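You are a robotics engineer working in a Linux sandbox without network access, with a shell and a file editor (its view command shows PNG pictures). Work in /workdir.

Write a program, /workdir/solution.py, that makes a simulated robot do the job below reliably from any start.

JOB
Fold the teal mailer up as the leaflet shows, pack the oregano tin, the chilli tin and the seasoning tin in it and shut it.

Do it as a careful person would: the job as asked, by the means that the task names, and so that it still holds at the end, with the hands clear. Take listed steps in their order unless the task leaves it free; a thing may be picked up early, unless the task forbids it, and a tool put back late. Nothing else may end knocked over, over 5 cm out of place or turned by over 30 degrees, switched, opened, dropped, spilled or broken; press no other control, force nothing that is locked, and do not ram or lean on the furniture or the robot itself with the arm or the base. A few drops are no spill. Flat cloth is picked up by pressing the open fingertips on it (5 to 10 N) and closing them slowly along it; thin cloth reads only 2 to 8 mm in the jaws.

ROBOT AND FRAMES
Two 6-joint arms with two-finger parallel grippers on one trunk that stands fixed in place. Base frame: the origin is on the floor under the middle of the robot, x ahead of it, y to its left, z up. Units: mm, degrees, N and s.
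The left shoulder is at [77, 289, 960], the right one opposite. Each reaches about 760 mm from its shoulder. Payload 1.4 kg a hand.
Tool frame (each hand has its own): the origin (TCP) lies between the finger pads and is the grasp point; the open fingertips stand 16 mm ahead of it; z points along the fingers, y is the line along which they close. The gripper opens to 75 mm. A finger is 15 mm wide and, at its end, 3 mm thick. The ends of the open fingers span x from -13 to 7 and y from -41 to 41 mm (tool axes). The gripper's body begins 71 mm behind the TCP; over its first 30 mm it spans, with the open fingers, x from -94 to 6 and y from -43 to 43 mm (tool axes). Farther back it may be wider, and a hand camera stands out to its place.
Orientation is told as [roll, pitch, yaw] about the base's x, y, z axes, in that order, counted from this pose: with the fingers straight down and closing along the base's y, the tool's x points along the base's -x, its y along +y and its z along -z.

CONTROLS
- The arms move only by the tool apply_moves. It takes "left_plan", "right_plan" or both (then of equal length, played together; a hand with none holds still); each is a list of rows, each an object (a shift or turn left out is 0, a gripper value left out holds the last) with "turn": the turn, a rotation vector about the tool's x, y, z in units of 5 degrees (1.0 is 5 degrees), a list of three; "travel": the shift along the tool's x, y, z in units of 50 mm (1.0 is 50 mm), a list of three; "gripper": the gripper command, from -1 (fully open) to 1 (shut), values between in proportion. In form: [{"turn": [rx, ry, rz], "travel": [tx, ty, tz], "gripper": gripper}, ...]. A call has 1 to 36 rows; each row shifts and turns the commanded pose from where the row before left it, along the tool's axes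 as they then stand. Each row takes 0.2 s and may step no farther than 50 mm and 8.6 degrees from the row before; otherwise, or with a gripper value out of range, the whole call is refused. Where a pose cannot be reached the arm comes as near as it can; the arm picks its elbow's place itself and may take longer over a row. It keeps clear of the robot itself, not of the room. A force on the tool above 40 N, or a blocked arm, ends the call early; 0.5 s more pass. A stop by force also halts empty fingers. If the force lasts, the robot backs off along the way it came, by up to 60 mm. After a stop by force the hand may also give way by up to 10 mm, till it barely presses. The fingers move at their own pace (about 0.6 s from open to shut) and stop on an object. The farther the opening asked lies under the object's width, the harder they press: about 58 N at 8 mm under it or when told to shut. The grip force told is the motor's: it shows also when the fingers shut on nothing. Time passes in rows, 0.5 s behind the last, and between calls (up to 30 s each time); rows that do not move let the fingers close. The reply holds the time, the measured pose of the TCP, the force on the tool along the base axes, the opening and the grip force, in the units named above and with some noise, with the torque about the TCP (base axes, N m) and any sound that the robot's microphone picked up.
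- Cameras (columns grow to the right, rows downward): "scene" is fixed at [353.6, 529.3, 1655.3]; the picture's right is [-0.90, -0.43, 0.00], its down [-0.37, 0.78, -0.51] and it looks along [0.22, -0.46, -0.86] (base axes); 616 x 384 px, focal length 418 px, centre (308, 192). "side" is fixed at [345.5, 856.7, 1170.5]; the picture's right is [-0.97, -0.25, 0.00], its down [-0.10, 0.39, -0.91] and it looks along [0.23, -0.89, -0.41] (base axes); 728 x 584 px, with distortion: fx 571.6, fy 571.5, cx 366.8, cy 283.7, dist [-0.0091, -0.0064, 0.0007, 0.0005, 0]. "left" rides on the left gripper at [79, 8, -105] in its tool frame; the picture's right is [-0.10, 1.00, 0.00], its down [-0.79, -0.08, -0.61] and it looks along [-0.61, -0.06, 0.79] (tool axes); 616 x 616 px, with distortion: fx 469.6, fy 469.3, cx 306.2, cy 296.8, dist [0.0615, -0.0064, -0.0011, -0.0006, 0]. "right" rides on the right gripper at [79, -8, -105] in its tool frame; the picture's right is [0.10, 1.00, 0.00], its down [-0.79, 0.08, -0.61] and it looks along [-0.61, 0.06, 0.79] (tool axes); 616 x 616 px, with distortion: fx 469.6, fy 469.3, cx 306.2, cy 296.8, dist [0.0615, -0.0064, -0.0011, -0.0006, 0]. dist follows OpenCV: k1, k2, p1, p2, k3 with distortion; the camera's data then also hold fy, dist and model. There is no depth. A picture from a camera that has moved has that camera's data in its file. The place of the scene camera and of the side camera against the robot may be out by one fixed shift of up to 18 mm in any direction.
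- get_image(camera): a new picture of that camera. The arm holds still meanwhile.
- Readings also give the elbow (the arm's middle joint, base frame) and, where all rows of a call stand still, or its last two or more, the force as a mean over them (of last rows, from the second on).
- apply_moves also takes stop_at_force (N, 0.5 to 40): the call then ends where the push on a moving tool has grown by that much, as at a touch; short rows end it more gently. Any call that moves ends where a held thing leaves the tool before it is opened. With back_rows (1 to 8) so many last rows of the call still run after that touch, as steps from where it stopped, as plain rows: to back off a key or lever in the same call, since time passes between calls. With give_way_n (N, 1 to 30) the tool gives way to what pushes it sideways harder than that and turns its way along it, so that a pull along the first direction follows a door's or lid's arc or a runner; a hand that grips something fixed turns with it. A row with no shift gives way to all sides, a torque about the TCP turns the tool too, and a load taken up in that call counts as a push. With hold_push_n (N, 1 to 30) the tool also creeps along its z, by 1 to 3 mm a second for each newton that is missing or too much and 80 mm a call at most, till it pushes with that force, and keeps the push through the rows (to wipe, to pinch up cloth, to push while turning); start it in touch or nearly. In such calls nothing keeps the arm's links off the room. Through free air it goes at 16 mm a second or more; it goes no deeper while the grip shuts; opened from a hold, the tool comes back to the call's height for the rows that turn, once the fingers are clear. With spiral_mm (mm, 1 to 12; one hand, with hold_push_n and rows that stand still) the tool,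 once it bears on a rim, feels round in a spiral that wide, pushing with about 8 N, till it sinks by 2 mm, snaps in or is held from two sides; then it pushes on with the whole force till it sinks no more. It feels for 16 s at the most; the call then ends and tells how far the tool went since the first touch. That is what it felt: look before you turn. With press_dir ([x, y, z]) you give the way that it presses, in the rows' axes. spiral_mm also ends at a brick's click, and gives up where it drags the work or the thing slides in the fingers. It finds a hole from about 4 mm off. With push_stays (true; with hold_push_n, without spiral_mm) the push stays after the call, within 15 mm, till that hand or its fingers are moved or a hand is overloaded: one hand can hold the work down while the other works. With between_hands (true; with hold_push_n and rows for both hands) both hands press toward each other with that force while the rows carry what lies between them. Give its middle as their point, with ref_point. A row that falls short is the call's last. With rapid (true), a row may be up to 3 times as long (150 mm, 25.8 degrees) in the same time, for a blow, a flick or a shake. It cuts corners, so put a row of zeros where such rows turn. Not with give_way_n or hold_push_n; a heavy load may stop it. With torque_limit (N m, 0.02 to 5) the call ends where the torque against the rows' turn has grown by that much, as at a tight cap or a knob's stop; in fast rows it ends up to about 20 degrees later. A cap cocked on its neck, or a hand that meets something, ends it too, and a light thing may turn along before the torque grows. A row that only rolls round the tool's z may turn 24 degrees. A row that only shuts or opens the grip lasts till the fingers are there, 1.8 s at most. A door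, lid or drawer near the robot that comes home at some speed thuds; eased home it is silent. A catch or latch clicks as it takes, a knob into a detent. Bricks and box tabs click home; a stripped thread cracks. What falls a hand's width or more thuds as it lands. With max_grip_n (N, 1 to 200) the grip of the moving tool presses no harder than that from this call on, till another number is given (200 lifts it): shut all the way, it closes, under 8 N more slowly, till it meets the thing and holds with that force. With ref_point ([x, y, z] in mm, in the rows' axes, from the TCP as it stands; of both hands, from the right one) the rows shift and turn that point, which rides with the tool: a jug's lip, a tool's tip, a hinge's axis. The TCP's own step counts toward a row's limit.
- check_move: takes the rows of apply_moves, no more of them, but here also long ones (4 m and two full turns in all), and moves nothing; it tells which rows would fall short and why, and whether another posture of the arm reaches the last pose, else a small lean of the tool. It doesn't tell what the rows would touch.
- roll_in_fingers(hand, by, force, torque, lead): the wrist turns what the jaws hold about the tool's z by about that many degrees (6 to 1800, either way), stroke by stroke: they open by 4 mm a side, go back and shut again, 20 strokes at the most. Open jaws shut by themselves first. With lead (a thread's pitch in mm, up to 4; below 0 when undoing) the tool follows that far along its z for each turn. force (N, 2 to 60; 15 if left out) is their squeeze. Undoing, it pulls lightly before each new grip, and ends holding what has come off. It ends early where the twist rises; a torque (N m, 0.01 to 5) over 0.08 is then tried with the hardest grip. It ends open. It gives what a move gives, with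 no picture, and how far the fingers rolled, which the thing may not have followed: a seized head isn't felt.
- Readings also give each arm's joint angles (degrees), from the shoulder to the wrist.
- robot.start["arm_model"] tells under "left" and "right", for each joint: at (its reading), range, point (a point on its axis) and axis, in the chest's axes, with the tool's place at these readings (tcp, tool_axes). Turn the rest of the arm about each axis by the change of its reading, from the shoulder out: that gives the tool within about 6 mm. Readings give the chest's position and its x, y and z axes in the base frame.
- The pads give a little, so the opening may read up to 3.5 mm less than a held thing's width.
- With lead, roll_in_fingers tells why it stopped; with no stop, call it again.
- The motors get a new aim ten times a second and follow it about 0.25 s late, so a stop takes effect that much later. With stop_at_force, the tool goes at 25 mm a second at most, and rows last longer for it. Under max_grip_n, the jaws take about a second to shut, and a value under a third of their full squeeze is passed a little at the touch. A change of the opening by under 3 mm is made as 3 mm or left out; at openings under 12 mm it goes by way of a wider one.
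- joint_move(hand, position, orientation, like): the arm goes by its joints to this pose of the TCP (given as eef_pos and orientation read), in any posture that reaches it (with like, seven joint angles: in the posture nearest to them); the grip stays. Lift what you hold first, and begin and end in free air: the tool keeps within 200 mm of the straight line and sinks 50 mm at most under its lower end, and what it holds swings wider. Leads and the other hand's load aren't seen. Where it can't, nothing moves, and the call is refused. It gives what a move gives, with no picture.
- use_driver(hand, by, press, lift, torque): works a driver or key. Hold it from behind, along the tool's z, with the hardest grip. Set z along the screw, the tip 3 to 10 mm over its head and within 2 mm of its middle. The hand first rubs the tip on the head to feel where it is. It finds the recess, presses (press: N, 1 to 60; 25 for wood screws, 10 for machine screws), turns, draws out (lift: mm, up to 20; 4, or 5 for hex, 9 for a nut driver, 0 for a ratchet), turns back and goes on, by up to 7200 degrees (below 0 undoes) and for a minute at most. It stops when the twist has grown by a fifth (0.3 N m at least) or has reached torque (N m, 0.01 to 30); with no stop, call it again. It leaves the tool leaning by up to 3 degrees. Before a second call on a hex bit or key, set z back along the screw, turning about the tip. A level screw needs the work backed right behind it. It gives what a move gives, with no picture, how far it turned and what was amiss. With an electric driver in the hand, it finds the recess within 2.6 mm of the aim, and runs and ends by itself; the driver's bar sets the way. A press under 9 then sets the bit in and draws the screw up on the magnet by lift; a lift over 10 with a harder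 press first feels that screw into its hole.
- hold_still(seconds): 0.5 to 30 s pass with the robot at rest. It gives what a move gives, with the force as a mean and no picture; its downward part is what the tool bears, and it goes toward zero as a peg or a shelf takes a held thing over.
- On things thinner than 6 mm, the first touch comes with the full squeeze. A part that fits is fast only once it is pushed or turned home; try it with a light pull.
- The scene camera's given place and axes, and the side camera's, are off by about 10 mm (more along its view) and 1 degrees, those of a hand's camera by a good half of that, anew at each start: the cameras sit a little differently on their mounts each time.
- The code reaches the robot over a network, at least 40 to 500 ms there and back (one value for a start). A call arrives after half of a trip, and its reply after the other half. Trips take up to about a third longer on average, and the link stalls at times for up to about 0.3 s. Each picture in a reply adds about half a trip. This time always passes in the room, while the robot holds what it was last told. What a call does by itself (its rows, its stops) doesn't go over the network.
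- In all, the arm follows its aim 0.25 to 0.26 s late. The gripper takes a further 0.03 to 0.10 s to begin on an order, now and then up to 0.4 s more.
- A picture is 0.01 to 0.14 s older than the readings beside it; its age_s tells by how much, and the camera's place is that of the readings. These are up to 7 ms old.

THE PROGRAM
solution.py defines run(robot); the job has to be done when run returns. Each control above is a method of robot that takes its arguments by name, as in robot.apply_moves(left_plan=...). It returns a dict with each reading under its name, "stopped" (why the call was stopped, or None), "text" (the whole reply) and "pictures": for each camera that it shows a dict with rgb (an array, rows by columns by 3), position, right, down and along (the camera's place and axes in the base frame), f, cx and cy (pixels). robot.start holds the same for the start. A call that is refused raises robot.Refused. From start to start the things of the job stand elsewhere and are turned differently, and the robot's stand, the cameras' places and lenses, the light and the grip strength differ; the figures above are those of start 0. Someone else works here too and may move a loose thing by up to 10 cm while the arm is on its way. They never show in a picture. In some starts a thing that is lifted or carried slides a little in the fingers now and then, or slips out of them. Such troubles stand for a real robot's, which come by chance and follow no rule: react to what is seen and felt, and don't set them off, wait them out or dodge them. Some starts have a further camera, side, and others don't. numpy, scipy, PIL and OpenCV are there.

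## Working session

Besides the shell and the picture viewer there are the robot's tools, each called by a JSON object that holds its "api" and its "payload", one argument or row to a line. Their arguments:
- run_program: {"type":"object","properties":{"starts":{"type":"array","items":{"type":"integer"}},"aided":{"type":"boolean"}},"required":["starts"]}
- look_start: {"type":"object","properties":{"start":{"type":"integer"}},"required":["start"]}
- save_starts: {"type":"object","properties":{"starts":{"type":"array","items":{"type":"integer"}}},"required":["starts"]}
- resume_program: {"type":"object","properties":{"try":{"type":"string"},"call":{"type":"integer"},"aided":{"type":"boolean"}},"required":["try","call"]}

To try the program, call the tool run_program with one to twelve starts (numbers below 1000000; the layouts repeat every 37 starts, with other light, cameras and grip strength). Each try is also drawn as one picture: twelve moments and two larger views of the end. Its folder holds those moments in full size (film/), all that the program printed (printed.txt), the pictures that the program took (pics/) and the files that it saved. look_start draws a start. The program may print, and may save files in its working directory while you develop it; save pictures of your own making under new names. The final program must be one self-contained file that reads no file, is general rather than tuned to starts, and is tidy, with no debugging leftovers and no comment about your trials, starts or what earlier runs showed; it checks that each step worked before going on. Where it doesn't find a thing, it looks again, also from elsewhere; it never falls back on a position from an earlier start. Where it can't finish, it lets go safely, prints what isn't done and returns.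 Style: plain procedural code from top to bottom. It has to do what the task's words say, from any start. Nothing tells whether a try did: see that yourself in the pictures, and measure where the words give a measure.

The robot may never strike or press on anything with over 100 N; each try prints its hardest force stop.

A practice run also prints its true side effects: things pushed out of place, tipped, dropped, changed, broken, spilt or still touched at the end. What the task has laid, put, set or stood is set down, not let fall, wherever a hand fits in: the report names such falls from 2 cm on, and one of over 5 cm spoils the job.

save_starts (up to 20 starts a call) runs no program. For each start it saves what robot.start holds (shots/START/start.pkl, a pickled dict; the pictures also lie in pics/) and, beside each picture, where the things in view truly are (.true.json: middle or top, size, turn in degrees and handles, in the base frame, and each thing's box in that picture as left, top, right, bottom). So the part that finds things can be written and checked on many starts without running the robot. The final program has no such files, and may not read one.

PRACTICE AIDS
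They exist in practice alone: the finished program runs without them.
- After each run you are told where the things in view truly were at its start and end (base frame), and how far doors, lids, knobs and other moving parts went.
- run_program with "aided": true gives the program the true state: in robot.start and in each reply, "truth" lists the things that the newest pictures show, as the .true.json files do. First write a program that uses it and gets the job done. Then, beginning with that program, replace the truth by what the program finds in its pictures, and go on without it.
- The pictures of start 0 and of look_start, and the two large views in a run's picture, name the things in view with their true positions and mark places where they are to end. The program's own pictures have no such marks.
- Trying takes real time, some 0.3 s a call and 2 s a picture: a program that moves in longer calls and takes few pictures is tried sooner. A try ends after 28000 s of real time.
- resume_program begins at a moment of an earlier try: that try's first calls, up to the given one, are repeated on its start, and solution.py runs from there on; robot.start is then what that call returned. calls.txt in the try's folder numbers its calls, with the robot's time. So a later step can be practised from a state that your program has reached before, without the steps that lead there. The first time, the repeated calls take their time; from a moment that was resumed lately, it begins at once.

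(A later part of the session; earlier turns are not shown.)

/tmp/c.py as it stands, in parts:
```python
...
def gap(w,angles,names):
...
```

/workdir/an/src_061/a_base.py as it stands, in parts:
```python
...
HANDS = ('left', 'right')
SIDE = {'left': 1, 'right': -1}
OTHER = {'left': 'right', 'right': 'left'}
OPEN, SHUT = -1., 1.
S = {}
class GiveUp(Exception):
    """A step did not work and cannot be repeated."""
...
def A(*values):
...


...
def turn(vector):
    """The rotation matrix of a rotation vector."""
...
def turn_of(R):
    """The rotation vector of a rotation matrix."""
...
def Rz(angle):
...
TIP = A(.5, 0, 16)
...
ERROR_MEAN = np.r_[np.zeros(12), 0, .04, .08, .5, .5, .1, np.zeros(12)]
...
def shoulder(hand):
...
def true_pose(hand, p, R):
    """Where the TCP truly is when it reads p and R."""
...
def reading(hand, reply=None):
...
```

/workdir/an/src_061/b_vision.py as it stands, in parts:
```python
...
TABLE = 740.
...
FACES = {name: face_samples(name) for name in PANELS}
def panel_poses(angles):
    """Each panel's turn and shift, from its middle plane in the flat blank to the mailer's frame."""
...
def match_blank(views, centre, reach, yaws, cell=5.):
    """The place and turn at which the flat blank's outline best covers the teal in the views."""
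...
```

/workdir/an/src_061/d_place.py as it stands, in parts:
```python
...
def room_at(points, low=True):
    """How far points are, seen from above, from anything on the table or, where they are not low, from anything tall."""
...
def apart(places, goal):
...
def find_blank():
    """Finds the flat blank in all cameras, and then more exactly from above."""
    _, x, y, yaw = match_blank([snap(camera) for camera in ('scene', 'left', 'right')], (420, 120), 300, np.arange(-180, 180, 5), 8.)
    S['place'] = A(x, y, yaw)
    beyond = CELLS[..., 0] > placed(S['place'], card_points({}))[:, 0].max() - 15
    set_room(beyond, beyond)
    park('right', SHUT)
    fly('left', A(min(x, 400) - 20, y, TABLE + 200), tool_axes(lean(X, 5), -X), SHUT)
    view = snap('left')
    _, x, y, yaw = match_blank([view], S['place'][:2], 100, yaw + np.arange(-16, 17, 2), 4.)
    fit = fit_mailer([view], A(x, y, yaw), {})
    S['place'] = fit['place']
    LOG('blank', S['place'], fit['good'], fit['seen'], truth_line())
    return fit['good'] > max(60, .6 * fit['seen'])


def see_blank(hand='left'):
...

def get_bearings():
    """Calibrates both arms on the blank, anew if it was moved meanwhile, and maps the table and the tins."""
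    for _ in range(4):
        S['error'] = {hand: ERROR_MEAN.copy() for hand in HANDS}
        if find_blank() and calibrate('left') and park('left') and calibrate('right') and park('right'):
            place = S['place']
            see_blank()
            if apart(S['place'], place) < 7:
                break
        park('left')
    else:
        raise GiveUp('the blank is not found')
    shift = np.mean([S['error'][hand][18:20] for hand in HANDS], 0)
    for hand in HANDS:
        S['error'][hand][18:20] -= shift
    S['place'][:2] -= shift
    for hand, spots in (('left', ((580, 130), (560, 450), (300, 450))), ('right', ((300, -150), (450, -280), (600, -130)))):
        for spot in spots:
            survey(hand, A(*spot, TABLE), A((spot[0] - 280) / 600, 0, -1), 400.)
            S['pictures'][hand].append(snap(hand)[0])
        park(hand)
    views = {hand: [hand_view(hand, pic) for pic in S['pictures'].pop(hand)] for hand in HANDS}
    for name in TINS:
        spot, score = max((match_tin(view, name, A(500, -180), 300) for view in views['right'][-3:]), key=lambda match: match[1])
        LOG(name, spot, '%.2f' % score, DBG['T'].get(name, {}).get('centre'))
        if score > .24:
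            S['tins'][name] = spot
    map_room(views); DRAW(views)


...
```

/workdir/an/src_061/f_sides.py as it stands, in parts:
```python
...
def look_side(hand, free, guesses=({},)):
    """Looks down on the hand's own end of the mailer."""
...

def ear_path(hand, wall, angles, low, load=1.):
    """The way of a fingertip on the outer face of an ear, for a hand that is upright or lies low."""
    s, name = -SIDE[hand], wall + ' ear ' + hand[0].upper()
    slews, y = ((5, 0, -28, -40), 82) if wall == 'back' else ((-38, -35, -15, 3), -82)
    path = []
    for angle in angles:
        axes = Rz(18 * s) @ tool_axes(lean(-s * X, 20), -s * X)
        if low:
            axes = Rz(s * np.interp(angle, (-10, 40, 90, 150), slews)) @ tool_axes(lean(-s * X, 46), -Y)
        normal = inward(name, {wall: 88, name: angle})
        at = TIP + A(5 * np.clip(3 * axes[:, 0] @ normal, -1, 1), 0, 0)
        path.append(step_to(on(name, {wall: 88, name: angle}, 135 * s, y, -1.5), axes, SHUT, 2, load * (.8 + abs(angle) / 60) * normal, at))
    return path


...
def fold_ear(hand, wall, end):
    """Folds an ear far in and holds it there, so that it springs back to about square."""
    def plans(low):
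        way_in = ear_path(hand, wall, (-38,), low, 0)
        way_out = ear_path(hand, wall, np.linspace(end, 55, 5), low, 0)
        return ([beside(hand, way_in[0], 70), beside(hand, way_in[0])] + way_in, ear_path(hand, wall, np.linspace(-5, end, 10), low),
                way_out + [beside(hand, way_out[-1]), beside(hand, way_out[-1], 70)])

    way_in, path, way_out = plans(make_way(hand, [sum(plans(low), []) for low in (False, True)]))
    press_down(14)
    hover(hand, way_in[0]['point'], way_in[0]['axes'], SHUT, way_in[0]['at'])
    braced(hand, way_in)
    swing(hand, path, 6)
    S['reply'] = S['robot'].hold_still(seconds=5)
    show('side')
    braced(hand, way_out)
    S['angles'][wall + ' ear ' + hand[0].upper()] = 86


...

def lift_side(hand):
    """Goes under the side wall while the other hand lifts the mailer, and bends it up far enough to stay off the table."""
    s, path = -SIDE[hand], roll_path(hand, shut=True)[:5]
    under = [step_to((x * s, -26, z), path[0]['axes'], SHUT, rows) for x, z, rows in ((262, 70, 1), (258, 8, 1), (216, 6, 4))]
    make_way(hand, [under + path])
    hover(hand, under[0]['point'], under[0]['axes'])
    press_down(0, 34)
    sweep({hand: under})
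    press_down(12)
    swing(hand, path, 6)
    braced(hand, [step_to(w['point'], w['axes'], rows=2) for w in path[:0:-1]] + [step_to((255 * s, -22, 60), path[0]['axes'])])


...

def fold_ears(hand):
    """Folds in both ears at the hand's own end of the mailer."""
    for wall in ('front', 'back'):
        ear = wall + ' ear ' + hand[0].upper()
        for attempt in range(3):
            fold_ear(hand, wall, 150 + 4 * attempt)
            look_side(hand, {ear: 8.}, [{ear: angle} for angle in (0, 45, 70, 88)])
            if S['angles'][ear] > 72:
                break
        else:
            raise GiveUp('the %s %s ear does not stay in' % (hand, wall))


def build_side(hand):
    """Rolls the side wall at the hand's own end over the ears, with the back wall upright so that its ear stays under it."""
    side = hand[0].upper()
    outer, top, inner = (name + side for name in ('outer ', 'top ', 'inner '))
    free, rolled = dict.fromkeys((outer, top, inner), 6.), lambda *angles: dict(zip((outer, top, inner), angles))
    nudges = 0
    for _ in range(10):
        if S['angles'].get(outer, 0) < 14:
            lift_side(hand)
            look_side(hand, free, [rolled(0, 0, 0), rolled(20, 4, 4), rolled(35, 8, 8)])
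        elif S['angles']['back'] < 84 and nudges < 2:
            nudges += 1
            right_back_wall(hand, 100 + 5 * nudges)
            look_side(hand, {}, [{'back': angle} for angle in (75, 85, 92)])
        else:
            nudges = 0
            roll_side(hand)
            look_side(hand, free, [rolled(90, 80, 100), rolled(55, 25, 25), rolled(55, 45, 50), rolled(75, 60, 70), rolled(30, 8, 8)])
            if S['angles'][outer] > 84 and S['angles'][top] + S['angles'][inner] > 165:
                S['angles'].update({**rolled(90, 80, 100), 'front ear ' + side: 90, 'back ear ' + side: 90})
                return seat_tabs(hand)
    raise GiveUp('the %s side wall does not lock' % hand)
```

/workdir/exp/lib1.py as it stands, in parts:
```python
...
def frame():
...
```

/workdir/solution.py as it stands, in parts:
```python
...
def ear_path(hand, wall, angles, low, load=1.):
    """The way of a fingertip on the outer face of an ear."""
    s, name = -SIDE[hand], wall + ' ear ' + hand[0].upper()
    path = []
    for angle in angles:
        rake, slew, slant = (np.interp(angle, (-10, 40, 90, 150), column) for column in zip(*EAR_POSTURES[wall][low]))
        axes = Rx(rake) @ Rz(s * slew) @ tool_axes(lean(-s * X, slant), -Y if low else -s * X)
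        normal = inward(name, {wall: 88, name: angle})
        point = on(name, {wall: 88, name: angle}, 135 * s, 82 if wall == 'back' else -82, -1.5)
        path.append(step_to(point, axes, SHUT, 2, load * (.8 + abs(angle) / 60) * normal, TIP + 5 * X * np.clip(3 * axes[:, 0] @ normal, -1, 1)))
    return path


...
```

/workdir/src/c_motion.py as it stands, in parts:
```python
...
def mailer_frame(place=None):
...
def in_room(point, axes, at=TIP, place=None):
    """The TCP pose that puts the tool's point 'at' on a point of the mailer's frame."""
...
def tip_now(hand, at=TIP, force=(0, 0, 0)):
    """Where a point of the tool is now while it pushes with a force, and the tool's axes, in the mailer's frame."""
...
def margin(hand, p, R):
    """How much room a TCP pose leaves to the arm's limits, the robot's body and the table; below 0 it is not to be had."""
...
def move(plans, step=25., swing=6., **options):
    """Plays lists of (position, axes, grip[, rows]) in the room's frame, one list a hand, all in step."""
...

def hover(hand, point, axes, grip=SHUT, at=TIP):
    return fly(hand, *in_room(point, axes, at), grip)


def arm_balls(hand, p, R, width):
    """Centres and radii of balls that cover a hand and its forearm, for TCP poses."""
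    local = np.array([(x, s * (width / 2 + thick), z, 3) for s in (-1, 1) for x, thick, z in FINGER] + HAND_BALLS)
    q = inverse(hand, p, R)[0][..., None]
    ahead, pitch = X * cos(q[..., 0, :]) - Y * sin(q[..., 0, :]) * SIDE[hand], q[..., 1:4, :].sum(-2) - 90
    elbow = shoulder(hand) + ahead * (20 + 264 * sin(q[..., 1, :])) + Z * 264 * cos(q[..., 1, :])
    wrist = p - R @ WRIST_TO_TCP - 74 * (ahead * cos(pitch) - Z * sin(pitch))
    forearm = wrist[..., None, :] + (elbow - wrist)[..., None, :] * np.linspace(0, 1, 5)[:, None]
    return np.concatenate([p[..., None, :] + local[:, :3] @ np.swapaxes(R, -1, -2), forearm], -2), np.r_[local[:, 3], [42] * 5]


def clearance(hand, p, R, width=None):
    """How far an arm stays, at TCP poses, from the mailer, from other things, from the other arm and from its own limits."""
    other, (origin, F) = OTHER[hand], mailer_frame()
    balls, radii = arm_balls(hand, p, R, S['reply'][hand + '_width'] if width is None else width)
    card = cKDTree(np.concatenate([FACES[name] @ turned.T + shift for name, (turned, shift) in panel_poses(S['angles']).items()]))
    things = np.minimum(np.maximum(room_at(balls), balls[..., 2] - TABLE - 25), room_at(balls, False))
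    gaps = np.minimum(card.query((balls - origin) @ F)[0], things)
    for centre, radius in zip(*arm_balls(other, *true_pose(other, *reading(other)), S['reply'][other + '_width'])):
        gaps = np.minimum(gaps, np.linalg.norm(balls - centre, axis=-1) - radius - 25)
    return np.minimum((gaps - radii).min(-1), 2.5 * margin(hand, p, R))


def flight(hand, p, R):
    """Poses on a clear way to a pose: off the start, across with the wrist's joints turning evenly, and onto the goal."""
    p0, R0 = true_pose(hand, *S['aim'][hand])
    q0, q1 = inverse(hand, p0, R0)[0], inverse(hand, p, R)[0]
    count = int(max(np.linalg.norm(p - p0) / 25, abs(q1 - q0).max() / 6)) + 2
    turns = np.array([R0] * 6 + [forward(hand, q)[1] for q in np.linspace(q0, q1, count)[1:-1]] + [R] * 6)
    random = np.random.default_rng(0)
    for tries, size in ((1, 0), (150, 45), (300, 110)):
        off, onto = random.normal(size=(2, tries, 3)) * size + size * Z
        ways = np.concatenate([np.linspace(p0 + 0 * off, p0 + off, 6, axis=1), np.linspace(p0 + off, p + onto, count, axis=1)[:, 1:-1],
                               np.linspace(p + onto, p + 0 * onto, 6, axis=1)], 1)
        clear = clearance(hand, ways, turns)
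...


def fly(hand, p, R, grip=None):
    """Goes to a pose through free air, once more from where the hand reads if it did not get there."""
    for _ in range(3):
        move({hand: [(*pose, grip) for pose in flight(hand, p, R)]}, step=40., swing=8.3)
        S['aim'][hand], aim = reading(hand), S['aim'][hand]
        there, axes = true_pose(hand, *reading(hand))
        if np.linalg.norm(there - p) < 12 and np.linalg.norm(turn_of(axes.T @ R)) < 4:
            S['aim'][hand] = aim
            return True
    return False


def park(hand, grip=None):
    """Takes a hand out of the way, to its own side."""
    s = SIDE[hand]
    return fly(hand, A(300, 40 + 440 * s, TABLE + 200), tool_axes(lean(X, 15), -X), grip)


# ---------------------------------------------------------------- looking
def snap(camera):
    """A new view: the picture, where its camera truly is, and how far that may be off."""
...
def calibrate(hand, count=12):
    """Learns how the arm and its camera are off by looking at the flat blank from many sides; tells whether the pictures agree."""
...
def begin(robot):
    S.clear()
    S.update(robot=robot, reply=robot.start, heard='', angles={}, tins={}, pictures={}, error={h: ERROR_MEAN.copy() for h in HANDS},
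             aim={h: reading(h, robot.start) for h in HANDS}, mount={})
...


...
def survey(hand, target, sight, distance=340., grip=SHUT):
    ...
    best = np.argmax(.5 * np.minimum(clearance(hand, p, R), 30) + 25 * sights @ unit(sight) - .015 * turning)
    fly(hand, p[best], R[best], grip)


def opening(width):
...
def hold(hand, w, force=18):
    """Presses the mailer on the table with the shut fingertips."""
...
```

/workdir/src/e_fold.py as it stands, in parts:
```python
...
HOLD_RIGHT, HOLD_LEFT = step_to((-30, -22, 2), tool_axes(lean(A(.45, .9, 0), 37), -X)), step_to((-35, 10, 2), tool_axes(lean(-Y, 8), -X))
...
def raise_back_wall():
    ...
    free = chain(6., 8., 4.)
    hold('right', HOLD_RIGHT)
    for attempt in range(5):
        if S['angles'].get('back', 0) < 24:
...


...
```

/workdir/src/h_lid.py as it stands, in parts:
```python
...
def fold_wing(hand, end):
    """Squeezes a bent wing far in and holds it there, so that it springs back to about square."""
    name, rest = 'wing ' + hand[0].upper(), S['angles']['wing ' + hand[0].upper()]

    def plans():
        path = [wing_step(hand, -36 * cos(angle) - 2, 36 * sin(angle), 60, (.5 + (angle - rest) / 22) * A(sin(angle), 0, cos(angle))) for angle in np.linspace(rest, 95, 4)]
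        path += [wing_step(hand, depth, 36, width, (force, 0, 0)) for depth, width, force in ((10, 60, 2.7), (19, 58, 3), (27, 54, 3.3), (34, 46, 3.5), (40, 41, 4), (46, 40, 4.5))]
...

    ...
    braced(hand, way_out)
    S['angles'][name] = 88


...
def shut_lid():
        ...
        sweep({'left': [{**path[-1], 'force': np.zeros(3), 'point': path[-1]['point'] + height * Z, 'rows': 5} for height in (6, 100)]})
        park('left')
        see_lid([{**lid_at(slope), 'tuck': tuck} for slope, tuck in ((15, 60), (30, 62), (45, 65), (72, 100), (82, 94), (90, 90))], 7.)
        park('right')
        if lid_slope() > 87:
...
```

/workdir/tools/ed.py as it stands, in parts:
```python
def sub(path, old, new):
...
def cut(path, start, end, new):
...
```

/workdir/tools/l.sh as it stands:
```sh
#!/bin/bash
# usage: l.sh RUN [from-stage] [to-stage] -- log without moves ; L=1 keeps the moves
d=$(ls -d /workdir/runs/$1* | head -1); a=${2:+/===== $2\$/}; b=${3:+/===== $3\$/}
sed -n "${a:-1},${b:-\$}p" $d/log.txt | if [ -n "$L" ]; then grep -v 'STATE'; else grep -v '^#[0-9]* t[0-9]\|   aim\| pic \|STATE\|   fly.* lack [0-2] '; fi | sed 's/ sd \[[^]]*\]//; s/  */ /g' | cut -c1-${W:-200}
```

```bash
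cd /workdir && W=170 tools/l.sh 062_start0 layout back | cut -d'|' -f1 | grep -v '^#'
```

```text
===== layout
goal [440. 90. -11.] best 19.0 edge 245.0
at [ 438.7 125.3 -116.6] -203.6
push left [221.8 -53.9] [ 0. -1.] -1 [466.9 81.3 -93.6] 8
at [468.1 96.9 -97.5] -206.5
push right [229.5 45.9] [1. 0.] -1 [499.8 153.1 -81.1] 7
at [479.1 128.3 -92.4] -204.0
push left [-221.8 53.9] [-0. 1.] 1 [435.7 98.8 -68.6] 8
at [435.5 101.2 -69.3] -143.6
push left [-221.8 53.9] [-0. 1.] 1 [391.7 70.9 -42.3] 9
at [403. 60. -44.7] -59.7
push right [ 132.5 -113.8] [ 0.5 -0.9] -1 [462.8 128.7 -20.2] 9
at [404.4 61. -44.3] -59.4
push right [ 132.5 -113.8] [ 0.5 -0.9] -1 [463.8 130.1 -19.8] 9
at [430.7 110.7 -32.2] -45.1
push left [ 87.7 -122. ] [ 0. -1.] -1 [451.6 119.6 -25.4] 3
at [439.7 118.6 -29.1] -41.3
push right [ 117.5 -118.5] [ 0.1 -1. ] -1 [457.7 128.2 -22.3] 3
at [453.2 132.1 -24.4] -35.6
push left [-64.5 291.4] [-0.2 1. ] 1 [439.5 89.7 -13.2] 5
at [446.3 91.7 -17.9] 2.0
OK layout #127 181s wait 279 cpu 44
===== back
```

```bash
cd /workdir && W=200 tools/l.sh 062_start3 back sideR | sed 's/M\[[^]]*\]//' | cut -c1-190
```

```text
===== back
#90 look 98/111 m127 [-4.5 2.3 -0.3] back=-0(0.6) lid=1(1.0) tuck=-1(1.7) |  y-9 t0 
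prise 0 gap -0.8  y-9 t0 
#94 look 105/118 m145 [ 0.5 -1.7 -0.5] back=0(0.6) lid=7(1.0) tuck=3(1.0) |  y-9 t0 lid=9
prise 1 gap 26.5  y-9 t0 lid=9
#98 look 81/125 m156 [-0.4 -1.8 0.5] back=8(1.9) lid=15(2.8) tuck=-10(3.9) |  y-9 t0 back=10 lid=10
prise 2 gap 68.2  y-9 t0 back=10 lid=10
#105 look 352/397 m416 [ 1.6 1.4 -0.2] back=36(0.5) lid=11(0.7) tuck=0(0.8) |  y-9 t0 back=37 lid~11
#128 look 281/312 m254 [1.2 0.8 0.2] back=82(0.5) lid=-17(0.8) tuck=-3(0.7) back ear L=-10(5.0) back ear R=-10(5.0) |  y-9 t0 back=83 beL=-14 beR~-28 lid=-19
OK back #129 216s wait 364 cpu 43
===== front
#134 look 68/71 m117 [-1.3 1. 0.5] floor=9(0.4) back=73(1.6) lid=-18(2.0) |  y-9 t9 back=72 beL=-11 beR~-28 lid=-19
#162 look 237/267 m403 [ 3.1 2.2 -0.3] front=88(0.4) back=71(0.6) lid=-18(0.9) front ear L=-6(5.0) front ear R=-13(1.3) |  y-9 t0 back=72 beL=-11 beR=-11 feL=-14 feR=-14 front=88 lid=-19
OK front #162 101s wait 457 cpu 50
===== gripF
#164 look 60/69 m108 [-0.4 -0.3 -0. ] |  y-9 t0 back=72 beL=-11 beR~-11 feL=-14 feR=-14 front=88 lid=-19
make_way left 0 [455. 90. -11.] 14.0 take_hold
#173 look 244/283 m1023 [-3.4 0.6 0.2] back=71(0.8) lid=-17(3.2) |  y-9 t0 back=72 beL=-11 beR~-11 feL=-14 feR=-14 front=90 lid=-19
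#177 look 87/121 m198 [ 1. -1. -0.2] |  y-9 t0 back=72 beL=-11 beR~-11 feL=-14 feR=-14 front=88 lid=-19
OK gripF #178 74s wait 526 cpu 56
===== earsR
make_way right 1 [395. 150. -67.] 14.0 fold_ear
#186 look 228/288 m497 [-1.8 1.4 0.3] back=71(0.6) lid=-18(1.3) |  y-65 t0 back=72 beL=-11 beR~-11 feL=-13 feR=-14 front=89 lid=-19
#205 look 241/256 m611 [-1.8 -0.2 0.2] back=71(0.6) lid=-19(1.3) front ear R=88(0.8) |  y-65 t0 back=72 beL=-11 beR~-11 feL=-13 feR=88 front=90 lid=-19
make_way right 1 [380. 150. -88.] 14.0 fold_ear
#213 look 304/362 m390 [ 3. -1.5 -0.6] back=71(0.5) lid=-17(0.9) |  y-86 t0 back=72 beL=-11 beR~-11 feL=-13 feR=88 front=89 lid=-19
#232 look 285/321 m358 [-0.7 0.1 0.3] back=70(0.6) lid=-17(1.2) back ear R=84(0.6) |  y-86 t0 back=71 beL=-11 beR=84 feL=-13 feR=74 front=90 lid~-19
OK earsR #232 323s wait 830 cpu 76
===== sideR
```

```bash
cd /workdir && tools/m.sh 062_start3 233 275 'M|outR|topR|inR' | cut -c1-200; grep -c . runs/062_start3/log.txt; grep 'look' runs/062_start3/log.txt | tail -9 | sed 's/.*outer R/outer R/; s/M\[.*lid.-19//'
```

```text
#233 R[540.9 -91.1 185.9] F[1 4 2] w0.0 M[375 159 742] y-86 t0 
#234 L[-61.6 -58.3 43.6] F[-0 -0 -1] w2.6 M[376 159 743] y-86 t1 
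#235 L[-149.2 -93.3 43.8] F[2 -0 -1] w2.6 M[342 251 743] y-79 t2 
#236 L[-61.2 -57.6 40 ] F[0 2 5] w2.6 M[342 251 742] y-79 t0 
#237 R[157.4 -31.9 238.9] F[7 -13 -6] w0.0 M[342 251 742] y-79 t0 
#239 R[116.6 11.3 210.4] F[4 -9 -2] w0.0 M[342 252 741] y-79 t0 
#240 look 325/353 m296 [0.4 -0.8 -0.1] back=69(0.6) lid=-16(0.9) M[342 252 741] y-79 t0 
#241 R[260.7 -26.6 71.7] F[-1 6 -2] w0.0 M[342 252 742] y-79 t0 
#242 L[-61.2 -59.2 70.3] F[-2 -0 -1] w2.6 M[340 251 757] y-79 t14 
#243 R[219.7 -27.2 6.7] F[1 -4 2] w0.0 M[339 253 757] y-79 t13 
#244 L[-64.7 -59.8 39.2] F[-2 1 16] w2.6 M[340 253 742] y-79 t0 inR=3 outR=5 topR=3
#245 L[-64.3 -58.5 39.4] F[-1 1 13] w2.6 R[215.8 -23.5 17.2] F[3 -5 0] w0.0 M[341 253 742] y-78 t0 inR=6 outR=7 topR=6
 aim [209.2 -22 21.8] f 1.3 lag 6.9 [-6.9 2.4 5.4]
#246 L[-63.3 -59.4 39.4] F[-2 -0 15] w2.6 R[192.7 -21.1 54.2] F[-2 3 -5] w0.0 M[341 253 741] y-78 t0 inR=14 outR=15 topR=21
 aim [197 -22 55.4] f 2.4 lag 0.4 [5 -2 4.3]
#247 L[-63.1 -59.8 39.2] F[-2 -1 16] w2.6 R[175.6 -22 79 ] F[2 -1 -3] w0.0 M[341 253 742] y-78 t0 inR=13 outR=17 topR=44
 aim [177.3 -22 80.4] f 2.6 lag 0.3 [2.4 -2.3 4.5]
#248 L[-63.1 -59.7 39.3] F[-0 0 11] w2.6 R[144.1 -25 107.1] F[1 -3 -2] w0.0 M[340 253 742] y-79 t0 topR=24
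 aim [152.2 -22 98 ] f 2.8 lag -9.8 [8.8 -0.4 -5.8]
#249 L[-62.9 -59.5 39.4] F[-3 1 14] w2.6 R[118.9 -23.3 115 ] F[0 -1 -3] w0.0 M[340 253 742] y-79 t0 topR=24
 aim [123.4 -22 107.6] f 2.1 lag -4.7 [5.4 -1.7 -4.8]
#250 L[-63.7 -59.3 39.2] F[-2 -0 15] w2.6 R[253 -22.7 60.7] F[-0 4 -2] w0.0 M[340 253 742] y-79 t0 topR=24
#251 R[128.1 -17.5 198 ] F[7 -10 -3] w0.0 M[340 253 742] y-79 t0 topR~24
#253 R[115 6.1 211.6] F[-6 14 2] w0.0 M[340 253 742] y-79 t0 topR~24
#254 look 219/280 m289 [0.3 1.1 0 ] back=69(0.7) lid=-15(1.4) outer R=3(1.2) top R=10(4.3) inner R=11(4.3) M[340 253 742] y-79 t0 topR~24
make_way right 0 [350.6 238.8 -80.9] 10.0 lift_side
#255 R[260.8 -24.4 74.4] F[-1 -3 1] w0.0 M[340 253 742] y-79 t0 topR=24
#256 L[-61.4 -62.7 68.6] F[-0 -0 -2] w2.6 M[336 251 756] y-78 t13 topR=24
#257 R[216.5 -27.3 10 ] F[1 -1 2] w0.0 M[336 251 756] y-78 t14 topR=24
#258 L[-63.5 -62.8 39.1] F[-0 -2 17] w2.6 M[337 251 742] y-79 t0 outR=2 topR=24
#259 L[-63.8 -60 39.3] F[-1 2 15] w2.6 R[207.6 -21.6 23.1] F[-1 6 -2] w0.0 M[337 251 742] y-79 t0 outR=4 topR=25
 aim [209.2 -22 21.8] f 1.3 lag -1.6 [2.7 -1.1 -1 ]
#260 L[-63 -60.1 39.2] F[-3 1 12] w2.6 R[196.2 -22.5 54.9] F[1 1 -2] w0.0 M[337 251 742] y-79 t0 inR=4 outR=12 topR=35
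 aim [197 -22 55.4] f 1.2 lag -1.4 [3.2 -1.6 0.7]
#261 L[-63 -60.3 39.3] F[-1 1 13] w2.6 R[180.3 -24.4 75.9] F[2 -3 -3] w0.0 M[337 251 741] y-79 t0 inR=8 outR=14 topR=51
 aim [177.3 -22 80.4] f 1.1 lag 3.4 [-0.7 0.5 5.2]
#262 L[-62.7 -61.1 39.2] F[-1 -2 13] w2.6 R[149.8 -23.7 101.5] F[2 -1 -2] w0.0 M[337 251 742] y-79 t0 topR=24
 aim [152.2 -22 98 ] f 1.9 lag -5.3 [4.9 -1.4 -2.6]
#263 L[-63.2 -60.5 39.3] F[0 -1 15] w2.6 R[123.1 -23 115.9] F[1 -4 0] w0.0 M[337 251 742] y-79 t0 topR=24
 aim [123.4 -22 107.6] f 1.1 lag -1.2 [2.3 -1 -7.8]
#264 L[-63.7 -60.3 39.2] F[-1 0 16] w2.6 R[254.1 -22.9 57.9] F[-1 2 -2] w0.0 M[337 251 742] y-79 t0 topR=24
#265 R[127.8 -18.4 198.4] F[6 -12 -4] w0.0 M[337 251 742] y-78 t0 topR~24
#267 R[115.4 5.4 212.1] F[-4 9 2] w0.0 M[337 251 742] y-78 t0 topR~24
#268 look 242/282 m282 [1 -0.1 -0.2] back=70(0.7) lid=-15(1.3) outer R=1(1.2) top R=11(4.3) inner R=14(4.3) M[337 251 742] y-78 t0 topR~24
make_way right 0 [348 236.8 -80.8] 11.0 lift_side
#269 R[261.4 -27.2 73 ] F[-1 -8 2] w0.0 M[337 251 742] y-78 t0 topR=24
#270 L[-61.8 -62.1 69.5] F[-0 -1 -1] w2.6 M[334 249 756] y-78 t14 outR=2 topR=24
#271 R[215.4 -26.9 10.2] F[1 -2 1] w0.0 M[334 249 756] y-78 t14 outR=2 topR=24
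#272 L[-64 -62.1 39 ] F[4 -2 14] w2.6 M[336 249 742] y-78 t0 outR=2 topR=24
#273 L[-64 -59.8 39.2] F[-1 0 13] w2.6 R[208.9 -22.5 23.8] F[-0 1 -2] w0.0 M[336 249 742] y-78 t0 outR=4 topR=24
 aim [209.2 -22 21.8] f 1.3 lag -2.3 [2.4 -1 -1.7]
#274 L[-64.2 -59.8 39.1] F[-1 1 16] w2.6 R[196.7 -23 58.1] F[-0 3 -3] w0.0 M[336 249 742] y-78 t0 inR=3 outR=12 topR=35
 aim [197 -22 55.4] f 1.1 lag -3.3 [2 -0 -2.6]
#275 L[-64.9 -59.9 39 ] F[2 -2 18] w2.6 R[181.3 -24.1 76.7] F[-0 4 -2] w0.0 M[336 249 741] y-78 t0 inR=8 outR=14 topR=50
 aim [177.3 -22 80.4] f 0.6 lag 4.6 [-3.2 1.8 3.5]
530
outer R=2(1.1) top R=12(4.3) inner R=13(4.2) |  topR~25
outer R=2(1.0) top R=15(4.2) inner R=11(4.2) |  outR~2 topR~26
outer R=3(1.1) top R=12(4.3) inner R=13(4.2) |  outR~2 topR~26
outer R=2(1.0) top R=14(4.2) inner R=13(4.2) |  outR~2 topR~26
outer R=3(1.1) top R=13(4.3) inner R=13(4.2) |  outR~2 topR~26
#374 look 318/350 m283 [-1.8 -1.3 -0. ] sd [1.1 0.9 0.2] back=70(0.6) lid=-16(1.0) |  outR~2 topR~26
outer R=4(1.2) top R=12(4.3) inner R=13(4.3) |  outR~3 topR~26
outer R=4(1.2) top R=13(4.3) inner R=13(4.2) |  outR~3 topR~26
outer R=3(1.1) top R=14(4.2) inner R=14(4.2) |  outR~3 topR~27
```

```bash
cd /workdir && tools/m.sh 062_start3 214 249 'feR|beR|outR' | grep -v ' aim\|look' | sed 's/L\[[^]]*\] F\[[^]]*\] w[0-9.]*//' | cut -c1-120; tools/m.sh 061 340 371 'feR|beR|outR|topR|inR' | grep -v ' aim\|look' | sed 's/L\[[^]]*\] F\[[^]]*\] w[0-9.]*//' | cut -c1-120 | head -5;  tools/m.sh 061 470 499 'feL|beL|outL|topL|inL' | grep -v 'look' | sed 's/R\[[^]]*\] F\[[^]]*\] w[0-9.]*//' | cut -c1-120 | head -24
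```

```text
#214  beR~-11 feR=88 
#215 R[186.1 92.2 94.5] F[-2 8 -0] w0.0 beR=-11 feR~88 
#216  R[124.1 90.1 25.8] F[3 -7 1] w0.0 beR=-11 feR=88 
#217  R[133.2 66.2 21.3] F[-3 9 -3] w0.0 beR=8 feR=88 
#218  R[135.8 62 24.3] F[-3 11 -4] w0.0 beR=13 feR=88 
#219  R[132.1 51.1 25.3] F[-3 12 -5] w0.0 beR=25 feR=88 
#220  R[122.2 35.8 25 ] F[-0 5 -1] w0.0 beR=49 feR=88 
#221  R[114.9 29.9 26.3] F[-1 6 -2] w0.0 beR=63 feR=88 
#222  R[105.2 24.6 27.3] F[-0 5 -2] w0.0 beR=79 feR=88 
#223  R[93.4 24.4 26.7] F[-2 3 -3] w0.0 beR=96 feR=88 
#224  R[82.7 22.9 26.3] F[1 -1 -0] w0.0 beR=110 feR=88 
#225  R[67.2 29.6 30.8] F[2 1 3] w0.0 beR=129 feR=88 
#226  R[57.5 36.4 30.6] F[-2 4 -2] w0.0 beR=143 feR=88 
#228  R[190.5 32.2 92.4] F[0 -5 -2] w0.0 beR=84 feR=74 
#229 R[137.6 -29 188.2] F[-1 5 -2] w0.0 beR=84 feR=74 
#231 R[121.6 31 202.8] F[5 -14 -4] w0.0 beR=84 feR=74 
OK earsR #232 323s wait 830 cpu 76
STATE earsR call 232
===== sideR
make_way right 0 [350 240 -81] 14.0 lift_side
#233 R[540.9 -91.1 185.9] F[1 4 2] w0.0 beR=84 feR=74 
#234  beR=84 feR=74 
#235  beR=84 feR=74 
#236  beR=84 feR=74 
#237 R[157.4 -31.9 238.9] F[7 -13 -6] w0.0 beR=84 feR=74 
#239 R[116.6 11.3 210.4] F[4 -9 -2] w0.0 beR=84 feR=74 
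#241 R[260.7 -26.6 71.7] F[-1 6 -2] w0.0 beR~84 feR=74 
#242  beR~84 feR=74 
#243 R[219.7 -27.2 6.7] F[1 -4 2] w0.0 beR~84 feR=74 
#244  beR~84 feR=74 outR=5 
#245  R[215.8 -23.5 17.2] F[3 -5 0] w0.0 beR=84 feR=74 outR=7 
#246  R[192.7 -21.1 54.2] F[-2 3 -5] w0.0 beR=84 feR=74 outR=15 
#247  R[175.6 -22 79 ] F[2 -1 -3] w0.0 beR=84 feR=75 outR=17 
#248  R[144.1 -25 107.1] F[1 -3 -2] w0.0 beR=84 feR=75 
#249  R[118.9 -23.3 115 ] F[0 -1 -3] w0.0 beR=84 feR=75 
#340  R[94.1 -19.9 24.1] F[-1 1 0] w10.3 beR=90 feR=90 inR=109 outR=90 topR=69
#341  R[93.8 -22.3 7.1] F[3 -2 4] w10.3 beR=90 feR=90 inR=110 outR=90 topR=69
#342  R[94 -21.4 24.1] F[-1 0 -0] w10.5 beR=90 feR=90 inR=110 outR=90 topR=69
#343  R[95.4 -21.1 8.9] F[8 -9 5] w8.6 beR=90 feR=90 inR=110 outR=90 topR=70
#344  R[95.3 -23.7 80.6] F[-9 8 -0] w33.5 beR=86 feR=87 inR=63 outR=52 topR=51
#470 L[-261.3 -23.4 73.3] F[1 0 2] w0.0 beL~76 feL~90 
#471  beL~76 feL~90 
#472 L[-217.7 -26.4 4.9] F[-5 5 -4] w0.0 beL~76 feL~90 
#473  beL~76 feL~90 inL=2 outL=4 topL=2 
#474 L[-215.9 -21.8 21.6] F[-3 -0 -1] w0.0  beL~76 feL~90 inL=7 outL=8 topL=7 
 aim [-209.2 -22 21.8] f 1.3 lag 3.2 [6.1 -0.2 1.8]
#475 L[-196.1 -21.6 54.4] F[-4 3 -2] w0.0  beL=76 feL=90 inL=12 outL=20 topL=13 
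 aim [-197 -22 55.4] f 2.0 lag 2.8 [-1.2 -1 4.4]
#476 L[-171.7 -21.7 82 ] F[2 -5 1] w0.0  beL=82 feL=90 inL=8 outL=42 topL=9 
 aim [-177.3 -22 80.4] f 2.7 lag -3.7 [-6 -1.5 2.5]
#477 L[-149.1 -22.2 100.9] F[-2 4 -2] w0.0  beL=85 feL=90 inL=7 outL=58 topL=8 
 aim [-152.2 -22 98 ] f 2.2 lag -3.3 [-3.5 -1.4 0.9]
#478 L[-122.4 -23.2 110 ] F[-1 4 -0] w0.0  beL~85 feL=90 inL=7 outL=73 topL=8 
 aim [-123.4 -22 107.6] f 1.8 lag -1.1 [-1.1 -0.7 0.6]
#479 L[-252.6 -18.2 64.8] F[3 -4 1] w0.0  beL~85 feL~90 outL=34 
#480 L[-118.6 -29.1 191 ] F[-0 -1 -3] w0.0 beL~85 feL~90 outL~34 
#482 L[-69.3 20.4 212.8] F[2 4 4] w0.0 beL~85 feL~90 outL~34 
make_way left 0 [436.7 100 -81.4] 14.0 roll_side
#484  beL~85 feL=90 outL~34 
#485 L[-254.7 -19.5 73 ] F[-1 1 2] w0.0 beL~85 feL~90 outL=33 
#486 L[-201 -22.6 40.4] F[-3 4 -3] w0.0  beL=81 feL=90 outL=33 
#487 L[-194.2 -23.9 57.9] F[-3 2 -4] w0.0  beL=81 feL=90 outL=34 
 aim [-197 -22 55.4] f 1.5 lag -4.0 [-4.5 -0.2 -1.7]
#488 L[-176.4 -23.1 83.9] F[-2 3 -1] w0.0  beL=84 feL=90 outL=47 topL=2 
```

```bash
cd /workdir && cat > /tmp/e.py <<'P'
exec(open('/workdir/tools/ed.py').read())
C,D,E,F,H='src/c_motion.py','src/d_place.py','src/e_fold.py','src/f_sides.py','src/h_lid.py'
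sub(D,"    view = snap('left')\n    _, x, y, yaw = match_blank([view], S['place'][:2], 100","    view = (*snap('left')[:3], (12., 3.))\n    _, x, y, yaw = match_blank([view], S['place'][:2], 100")
cut(D,"def get_bearings(","    for hand, spots in",'''def level_out(hands):
    """Turns and shifts the picture of the room so that these arms' feet are, on the whole, where they ought to be."""
    yaw = np.mean([S['error'][hand][23] for hand in hands])
    feet = {hand: Rz(-yaw) @ (shoulder(hand) + S['error'][hand][18:21]) - shoulder(hand) for hand in hands}
    shift = np.mean(list(feet.values()), 0) * (1, 1, 0)
    for hand in hands:
        S['error'][hand][18:24] = *(feet[hand] - shift), *turn_of(Rz(-yaw) @ turn(S['error'][hand][21:24]))
    S['place'] = A(*(Rz(-yaw) @ mailer_frame()[0] - shift)[:2], S['place'][2] - yaw)
    return True


def get_bearings():
    """Calibrates both arms on the blank, anew if it was moved meanwhile, and maps the table and the tins."""
    for _ in range(4):
        S['error'] = {hand: ERROR_MEAN.copy() for hand in HANDS}
        if find_blank() and calibrate('left') and level_out(['left']) and park('left') and calibrate('right') and level_out(HANDS):
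            park('right')
            place = S['place']
            see_blank()
            if apart(S['place'], place) < 7:
                break
        park('left')
    else:
        raise GiveUp('the blank is not found')
''')
cut(C,"def hover(","def arm_balls(",'''def hover(hand, point, axes, grip=SHUT, at=TIP):
    """Brings a hand to where its work begins, in the mailer's frame."""
    fly(hand, *in_room(point, axes, at), grip)
    S['idle'].discard(hand)
    if np.linalg.norm(tip_now(hand, at)[0] - point) > 30:
        raise GiveUp('the %s hand does not get to the mailer' % hand)


''')
cut(C,"def fly(","def park(",'''def fly(hand, p, R, grip=None):
    """Goes to a pose through free air, once more from where the hand reads if it did not get there.

    The other hand makes room if it has only been looking.
    """
    for attempt in range(3):
        if OTHER[hand] in S['idle'] and (attempt or arm_gap(hand, p, R, 40) < 25):
            park(OTHER[hand])
        move({hand: [(*pose, grip) for pose in flight(hand, p, R)]}, step=40., swing=8.3)
        S['aim'][hand], aim = reading(hand), S['aim'][hand]
        there, axes = true_pose(hand, *reading(hand))
        if np.linalg.norm(there - p) < 12 and np.linalg.norm(turn_of(axes.T @ R)) < 4:
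            S['aim'][hand] = aim
            return True
    return False


''')
sub(C,"""    s = SIDE[hand]
    return fly(hand, A(300, 40 + 440 * s,""","""    S['idle'].discard(hand)
    return fly(hand, A(300, 40 + 440 * SIDE[hand],""")
cut(C,"def clearance(","def flight(",'''def arm_gap(hand, p, R, width):
    """How far an arm stays, at TCP poses, from where the robot would stop it for the other arm."""
    other, (balls, radii) = OTHER[hand], arm_balls(hand, p, R, width)
    return np.min([(np.linalg.norm(balls - centre, axis=-1) - radii).min(-1) - radius - 25
                   for centre, radius in zip(*arm_balls(other, *true_pose(other, *reading(other)), S['reply'][other + '_width']))], 0)


def clearance(hand, p, R, width=None):
    """How far an arm stays, at TCP poses, from the mailer, from other things, from the other arm and from its own limits."""
    width, (origin, F) = S['reply'][hand + '_width'] if width is None else width, mailer_frame()
    balls, radii = arm_balls(hand, p, R, width)
    card = cKDTree(np.concatenate([FACES[name] @ turned.T + shift for name, (turned, shift) in panel_poses(S['angles']).items()]))
    things = np.minimum(np.maximum(room_at(balls), balls[..., 2] - TABLE - 25), room_at(balls, False))
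    gaps = (np.minimum(card.query((balls - origin) @ F)[0], things) - radii).min(-1)
    return np.minimum(np.minimum(gaps, arm_gap(hand, p, R, width)), 2.5 * margin(hand, p, R))


''')
sub(C,"    fly(hand, p[best], R[best], grip)\n","    fly(hand, p[best], R[best], grip)\n    S['idle'].add(hand)\n")
sub(C,"heard='', angles={},","heard='', idle=set(), angles={},")
sub(E,"    hold('right', HOLD_RIGHT)\n","    park('left')\n    hold('right', HOLD_RIGHT)\n")
# ears
sub(F,"135 * s, 82 if wall == 'back' else -82, -1.5)","*((132 * s, 82) if wall == 'back' else (135 * s, -82)), -1.5)")
sub(F,"def ear_path(hand, wall, angles, low, load=1.):\n    \"\"\"The way of a fingertip on the outer face of an ear.\"\"\"","def ear_path(hand, wall, angles, low, rest=-48):\n    \"\"\"The way of a fingertip on the outer face of an ear that springs toward an angle of rest.\"\"\"")
sub(F,"load * (.8 + abs(angle) / 60) * normal, TIP","np.clip((angle - rest) / 22, 0, .8 + abs(angle) / 55) * normal, TIP")
sub(F,"ear_path(hand, wall, (-38,), low, 0)","ear_path(hand, wall, (min(start - 25, 55),), low, start)")
sub(F,"np.linspace(end, 55, 5), low, 0)","np.linspace(end, 60, 5), low, 85)")
sub(F,"np.linspace(-5, end, 10), low),","np.linspace(start + 8, end, 10 if start < 40 else 6), low, start - 15),")
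sub(F,'''springs back to about square."""
    def plans(low):''','''springs back to about square."""
    name = wall + ' ear ' + hand[0].upper()
    start = S['angles'][name] if S['angles'][name] > 40 else -13

    def plans(low):''')
sub(F,"    S['angles'][wall + ' ear ' + hand[0].upper()] = 86\n","    S['angles'][name] = 88\n")
cut(F,"def fold_ears(","def build_side(",'''def fold_ears(hand):
    """Folds in both ears at the hand's own end of the mailer, so far that the side wall can rise beside them."""
    ears = {wall: wall + ' ear ' + hand[0].upper() for wall in ('front', 'back')}
    ends, least = {'front': 156, 'back': 152}, {'front': 85, 'back': 76}
    for attempt in range(7):
        wall = next((wall for wall in ears if S['angles'][ears[wall]] < least[wall] - 3 * (attempt > 3)), None)
        if wall is None:
            return
        fold_ear(hand, wall, ends[wall])
        ends[wall] = min(ends[wall] + 5, 166)
        look_side(hand, {**dict.fromkeys(ears.values(), 6.), ears[wall]: 8.}, [{ears[wall]: angle} for angle in (0, 45, 70, 90)])
    raise GiveUp('the %s ears do not stay in' % hand)


''')
sub(F,"""            lift_side(hand)
            look_side(hand, free, [""","""            fold_ears(hand)
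            lift_side(hand)
            look_side(hand, {**free, 'front ear ' + side: 5.}, [""")
P
python3 /tmp/e.py; tools/mk.sh exp/full.py; cat > /tmp/c3.py <<'P'
exec(open('/tmp/c.py').read().split('for lid in')[0])
S['angles']={'back':71,'front':90,'lid':-17,'back ear R':-11}
for low in (0,1):
    for a in (-38,30,90,130,156,166):
        w=ear_path('right','front',[a],low)[0]; print(low,a,w['point'],gap(w,{**S['angles'],'front ear R':max(a,-13)},['front','front ear R','back ear R']))
P
python3 /tmp/c3.py; time OMP_NUM_THREADS=1 python3 tools/plan.py 1 2 | grep -v '^=' | grep -v 'make_way.* 1[0-9]\.[0-9] \|grasp'
```

```text
0 -38 [124.7 -86.7  23.5] {'front': '35(5)', 'front ear R': '0(6)', 'back ear R': '118(12)'}
0 30 [131.1 -42.4  25. ] {'front': '45(0)', 'front ear R': '1(5)', 'back ear R': '86(15)'}
0 90 [ 98.  -19.8  25.8] {'front': '38(0)', 'front ear R': '10(5)', 'back ear R': '58(15)'}
0 130 [ 71.5 -27.3  25.6] {'front': '28(0)', 'front ear R': '8(0)', 'back ear R': '50(12)'}
0 156 [ 59.7 -40.8  25.1] {'front': '15(0)', 'front ear R': '4(0)', 'back ear R': '56(12)'}
0 166 [ 56.9 -47.3  24.9] {'front': '8(0)', 'front ear R': '2(0)', 'back ear R': '61(12)'}
1 -38 [124.7 -86.7  23.5] {'front': '57(5)', 'front ear R': '9(6)', 'back ear R': '150(12)'}
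1 30 [131.1 -42.4  25. ] {'front': '42(5)', 'front ear R': '13(6)', 'back ear R': '113(6)'}
1 90 [ 98.  -19.8  25.8] {'front': '37(5)', 'front ear R': '18(5)', 'back ear R': '57(9)'}
1 130 [ 71.5 -27.3  25.6] {'front': '29(0)', 'front ear R': '14(5)', 'back ear R': '27(10)'}
1 156 [ 59.7 -40.8  25.1] {'front': '17(5)', 'front ear R': '9(5)', 'back ear R': '23(10)'}
1 166 [ 56.9 -47.3  24.9] {'front': '11(5)', 'front ear R': '6(5)', 'back ear R': '28(10)'}
#### 1 edge 182 start [410. 105. -11.]
make_way right 0 [395.  30. -95.] 7.8 grip_wall
calls 304
#### 2 edge 152 start [395. 135. -11.]
   !! left (-1, 'body') call<fly<park<one
make_way right 0 [395.  30. -95.] 7.8 grip_wall
calls 292
real	1m30.800s
user	2m47.469s
sys	0m10.005s
```

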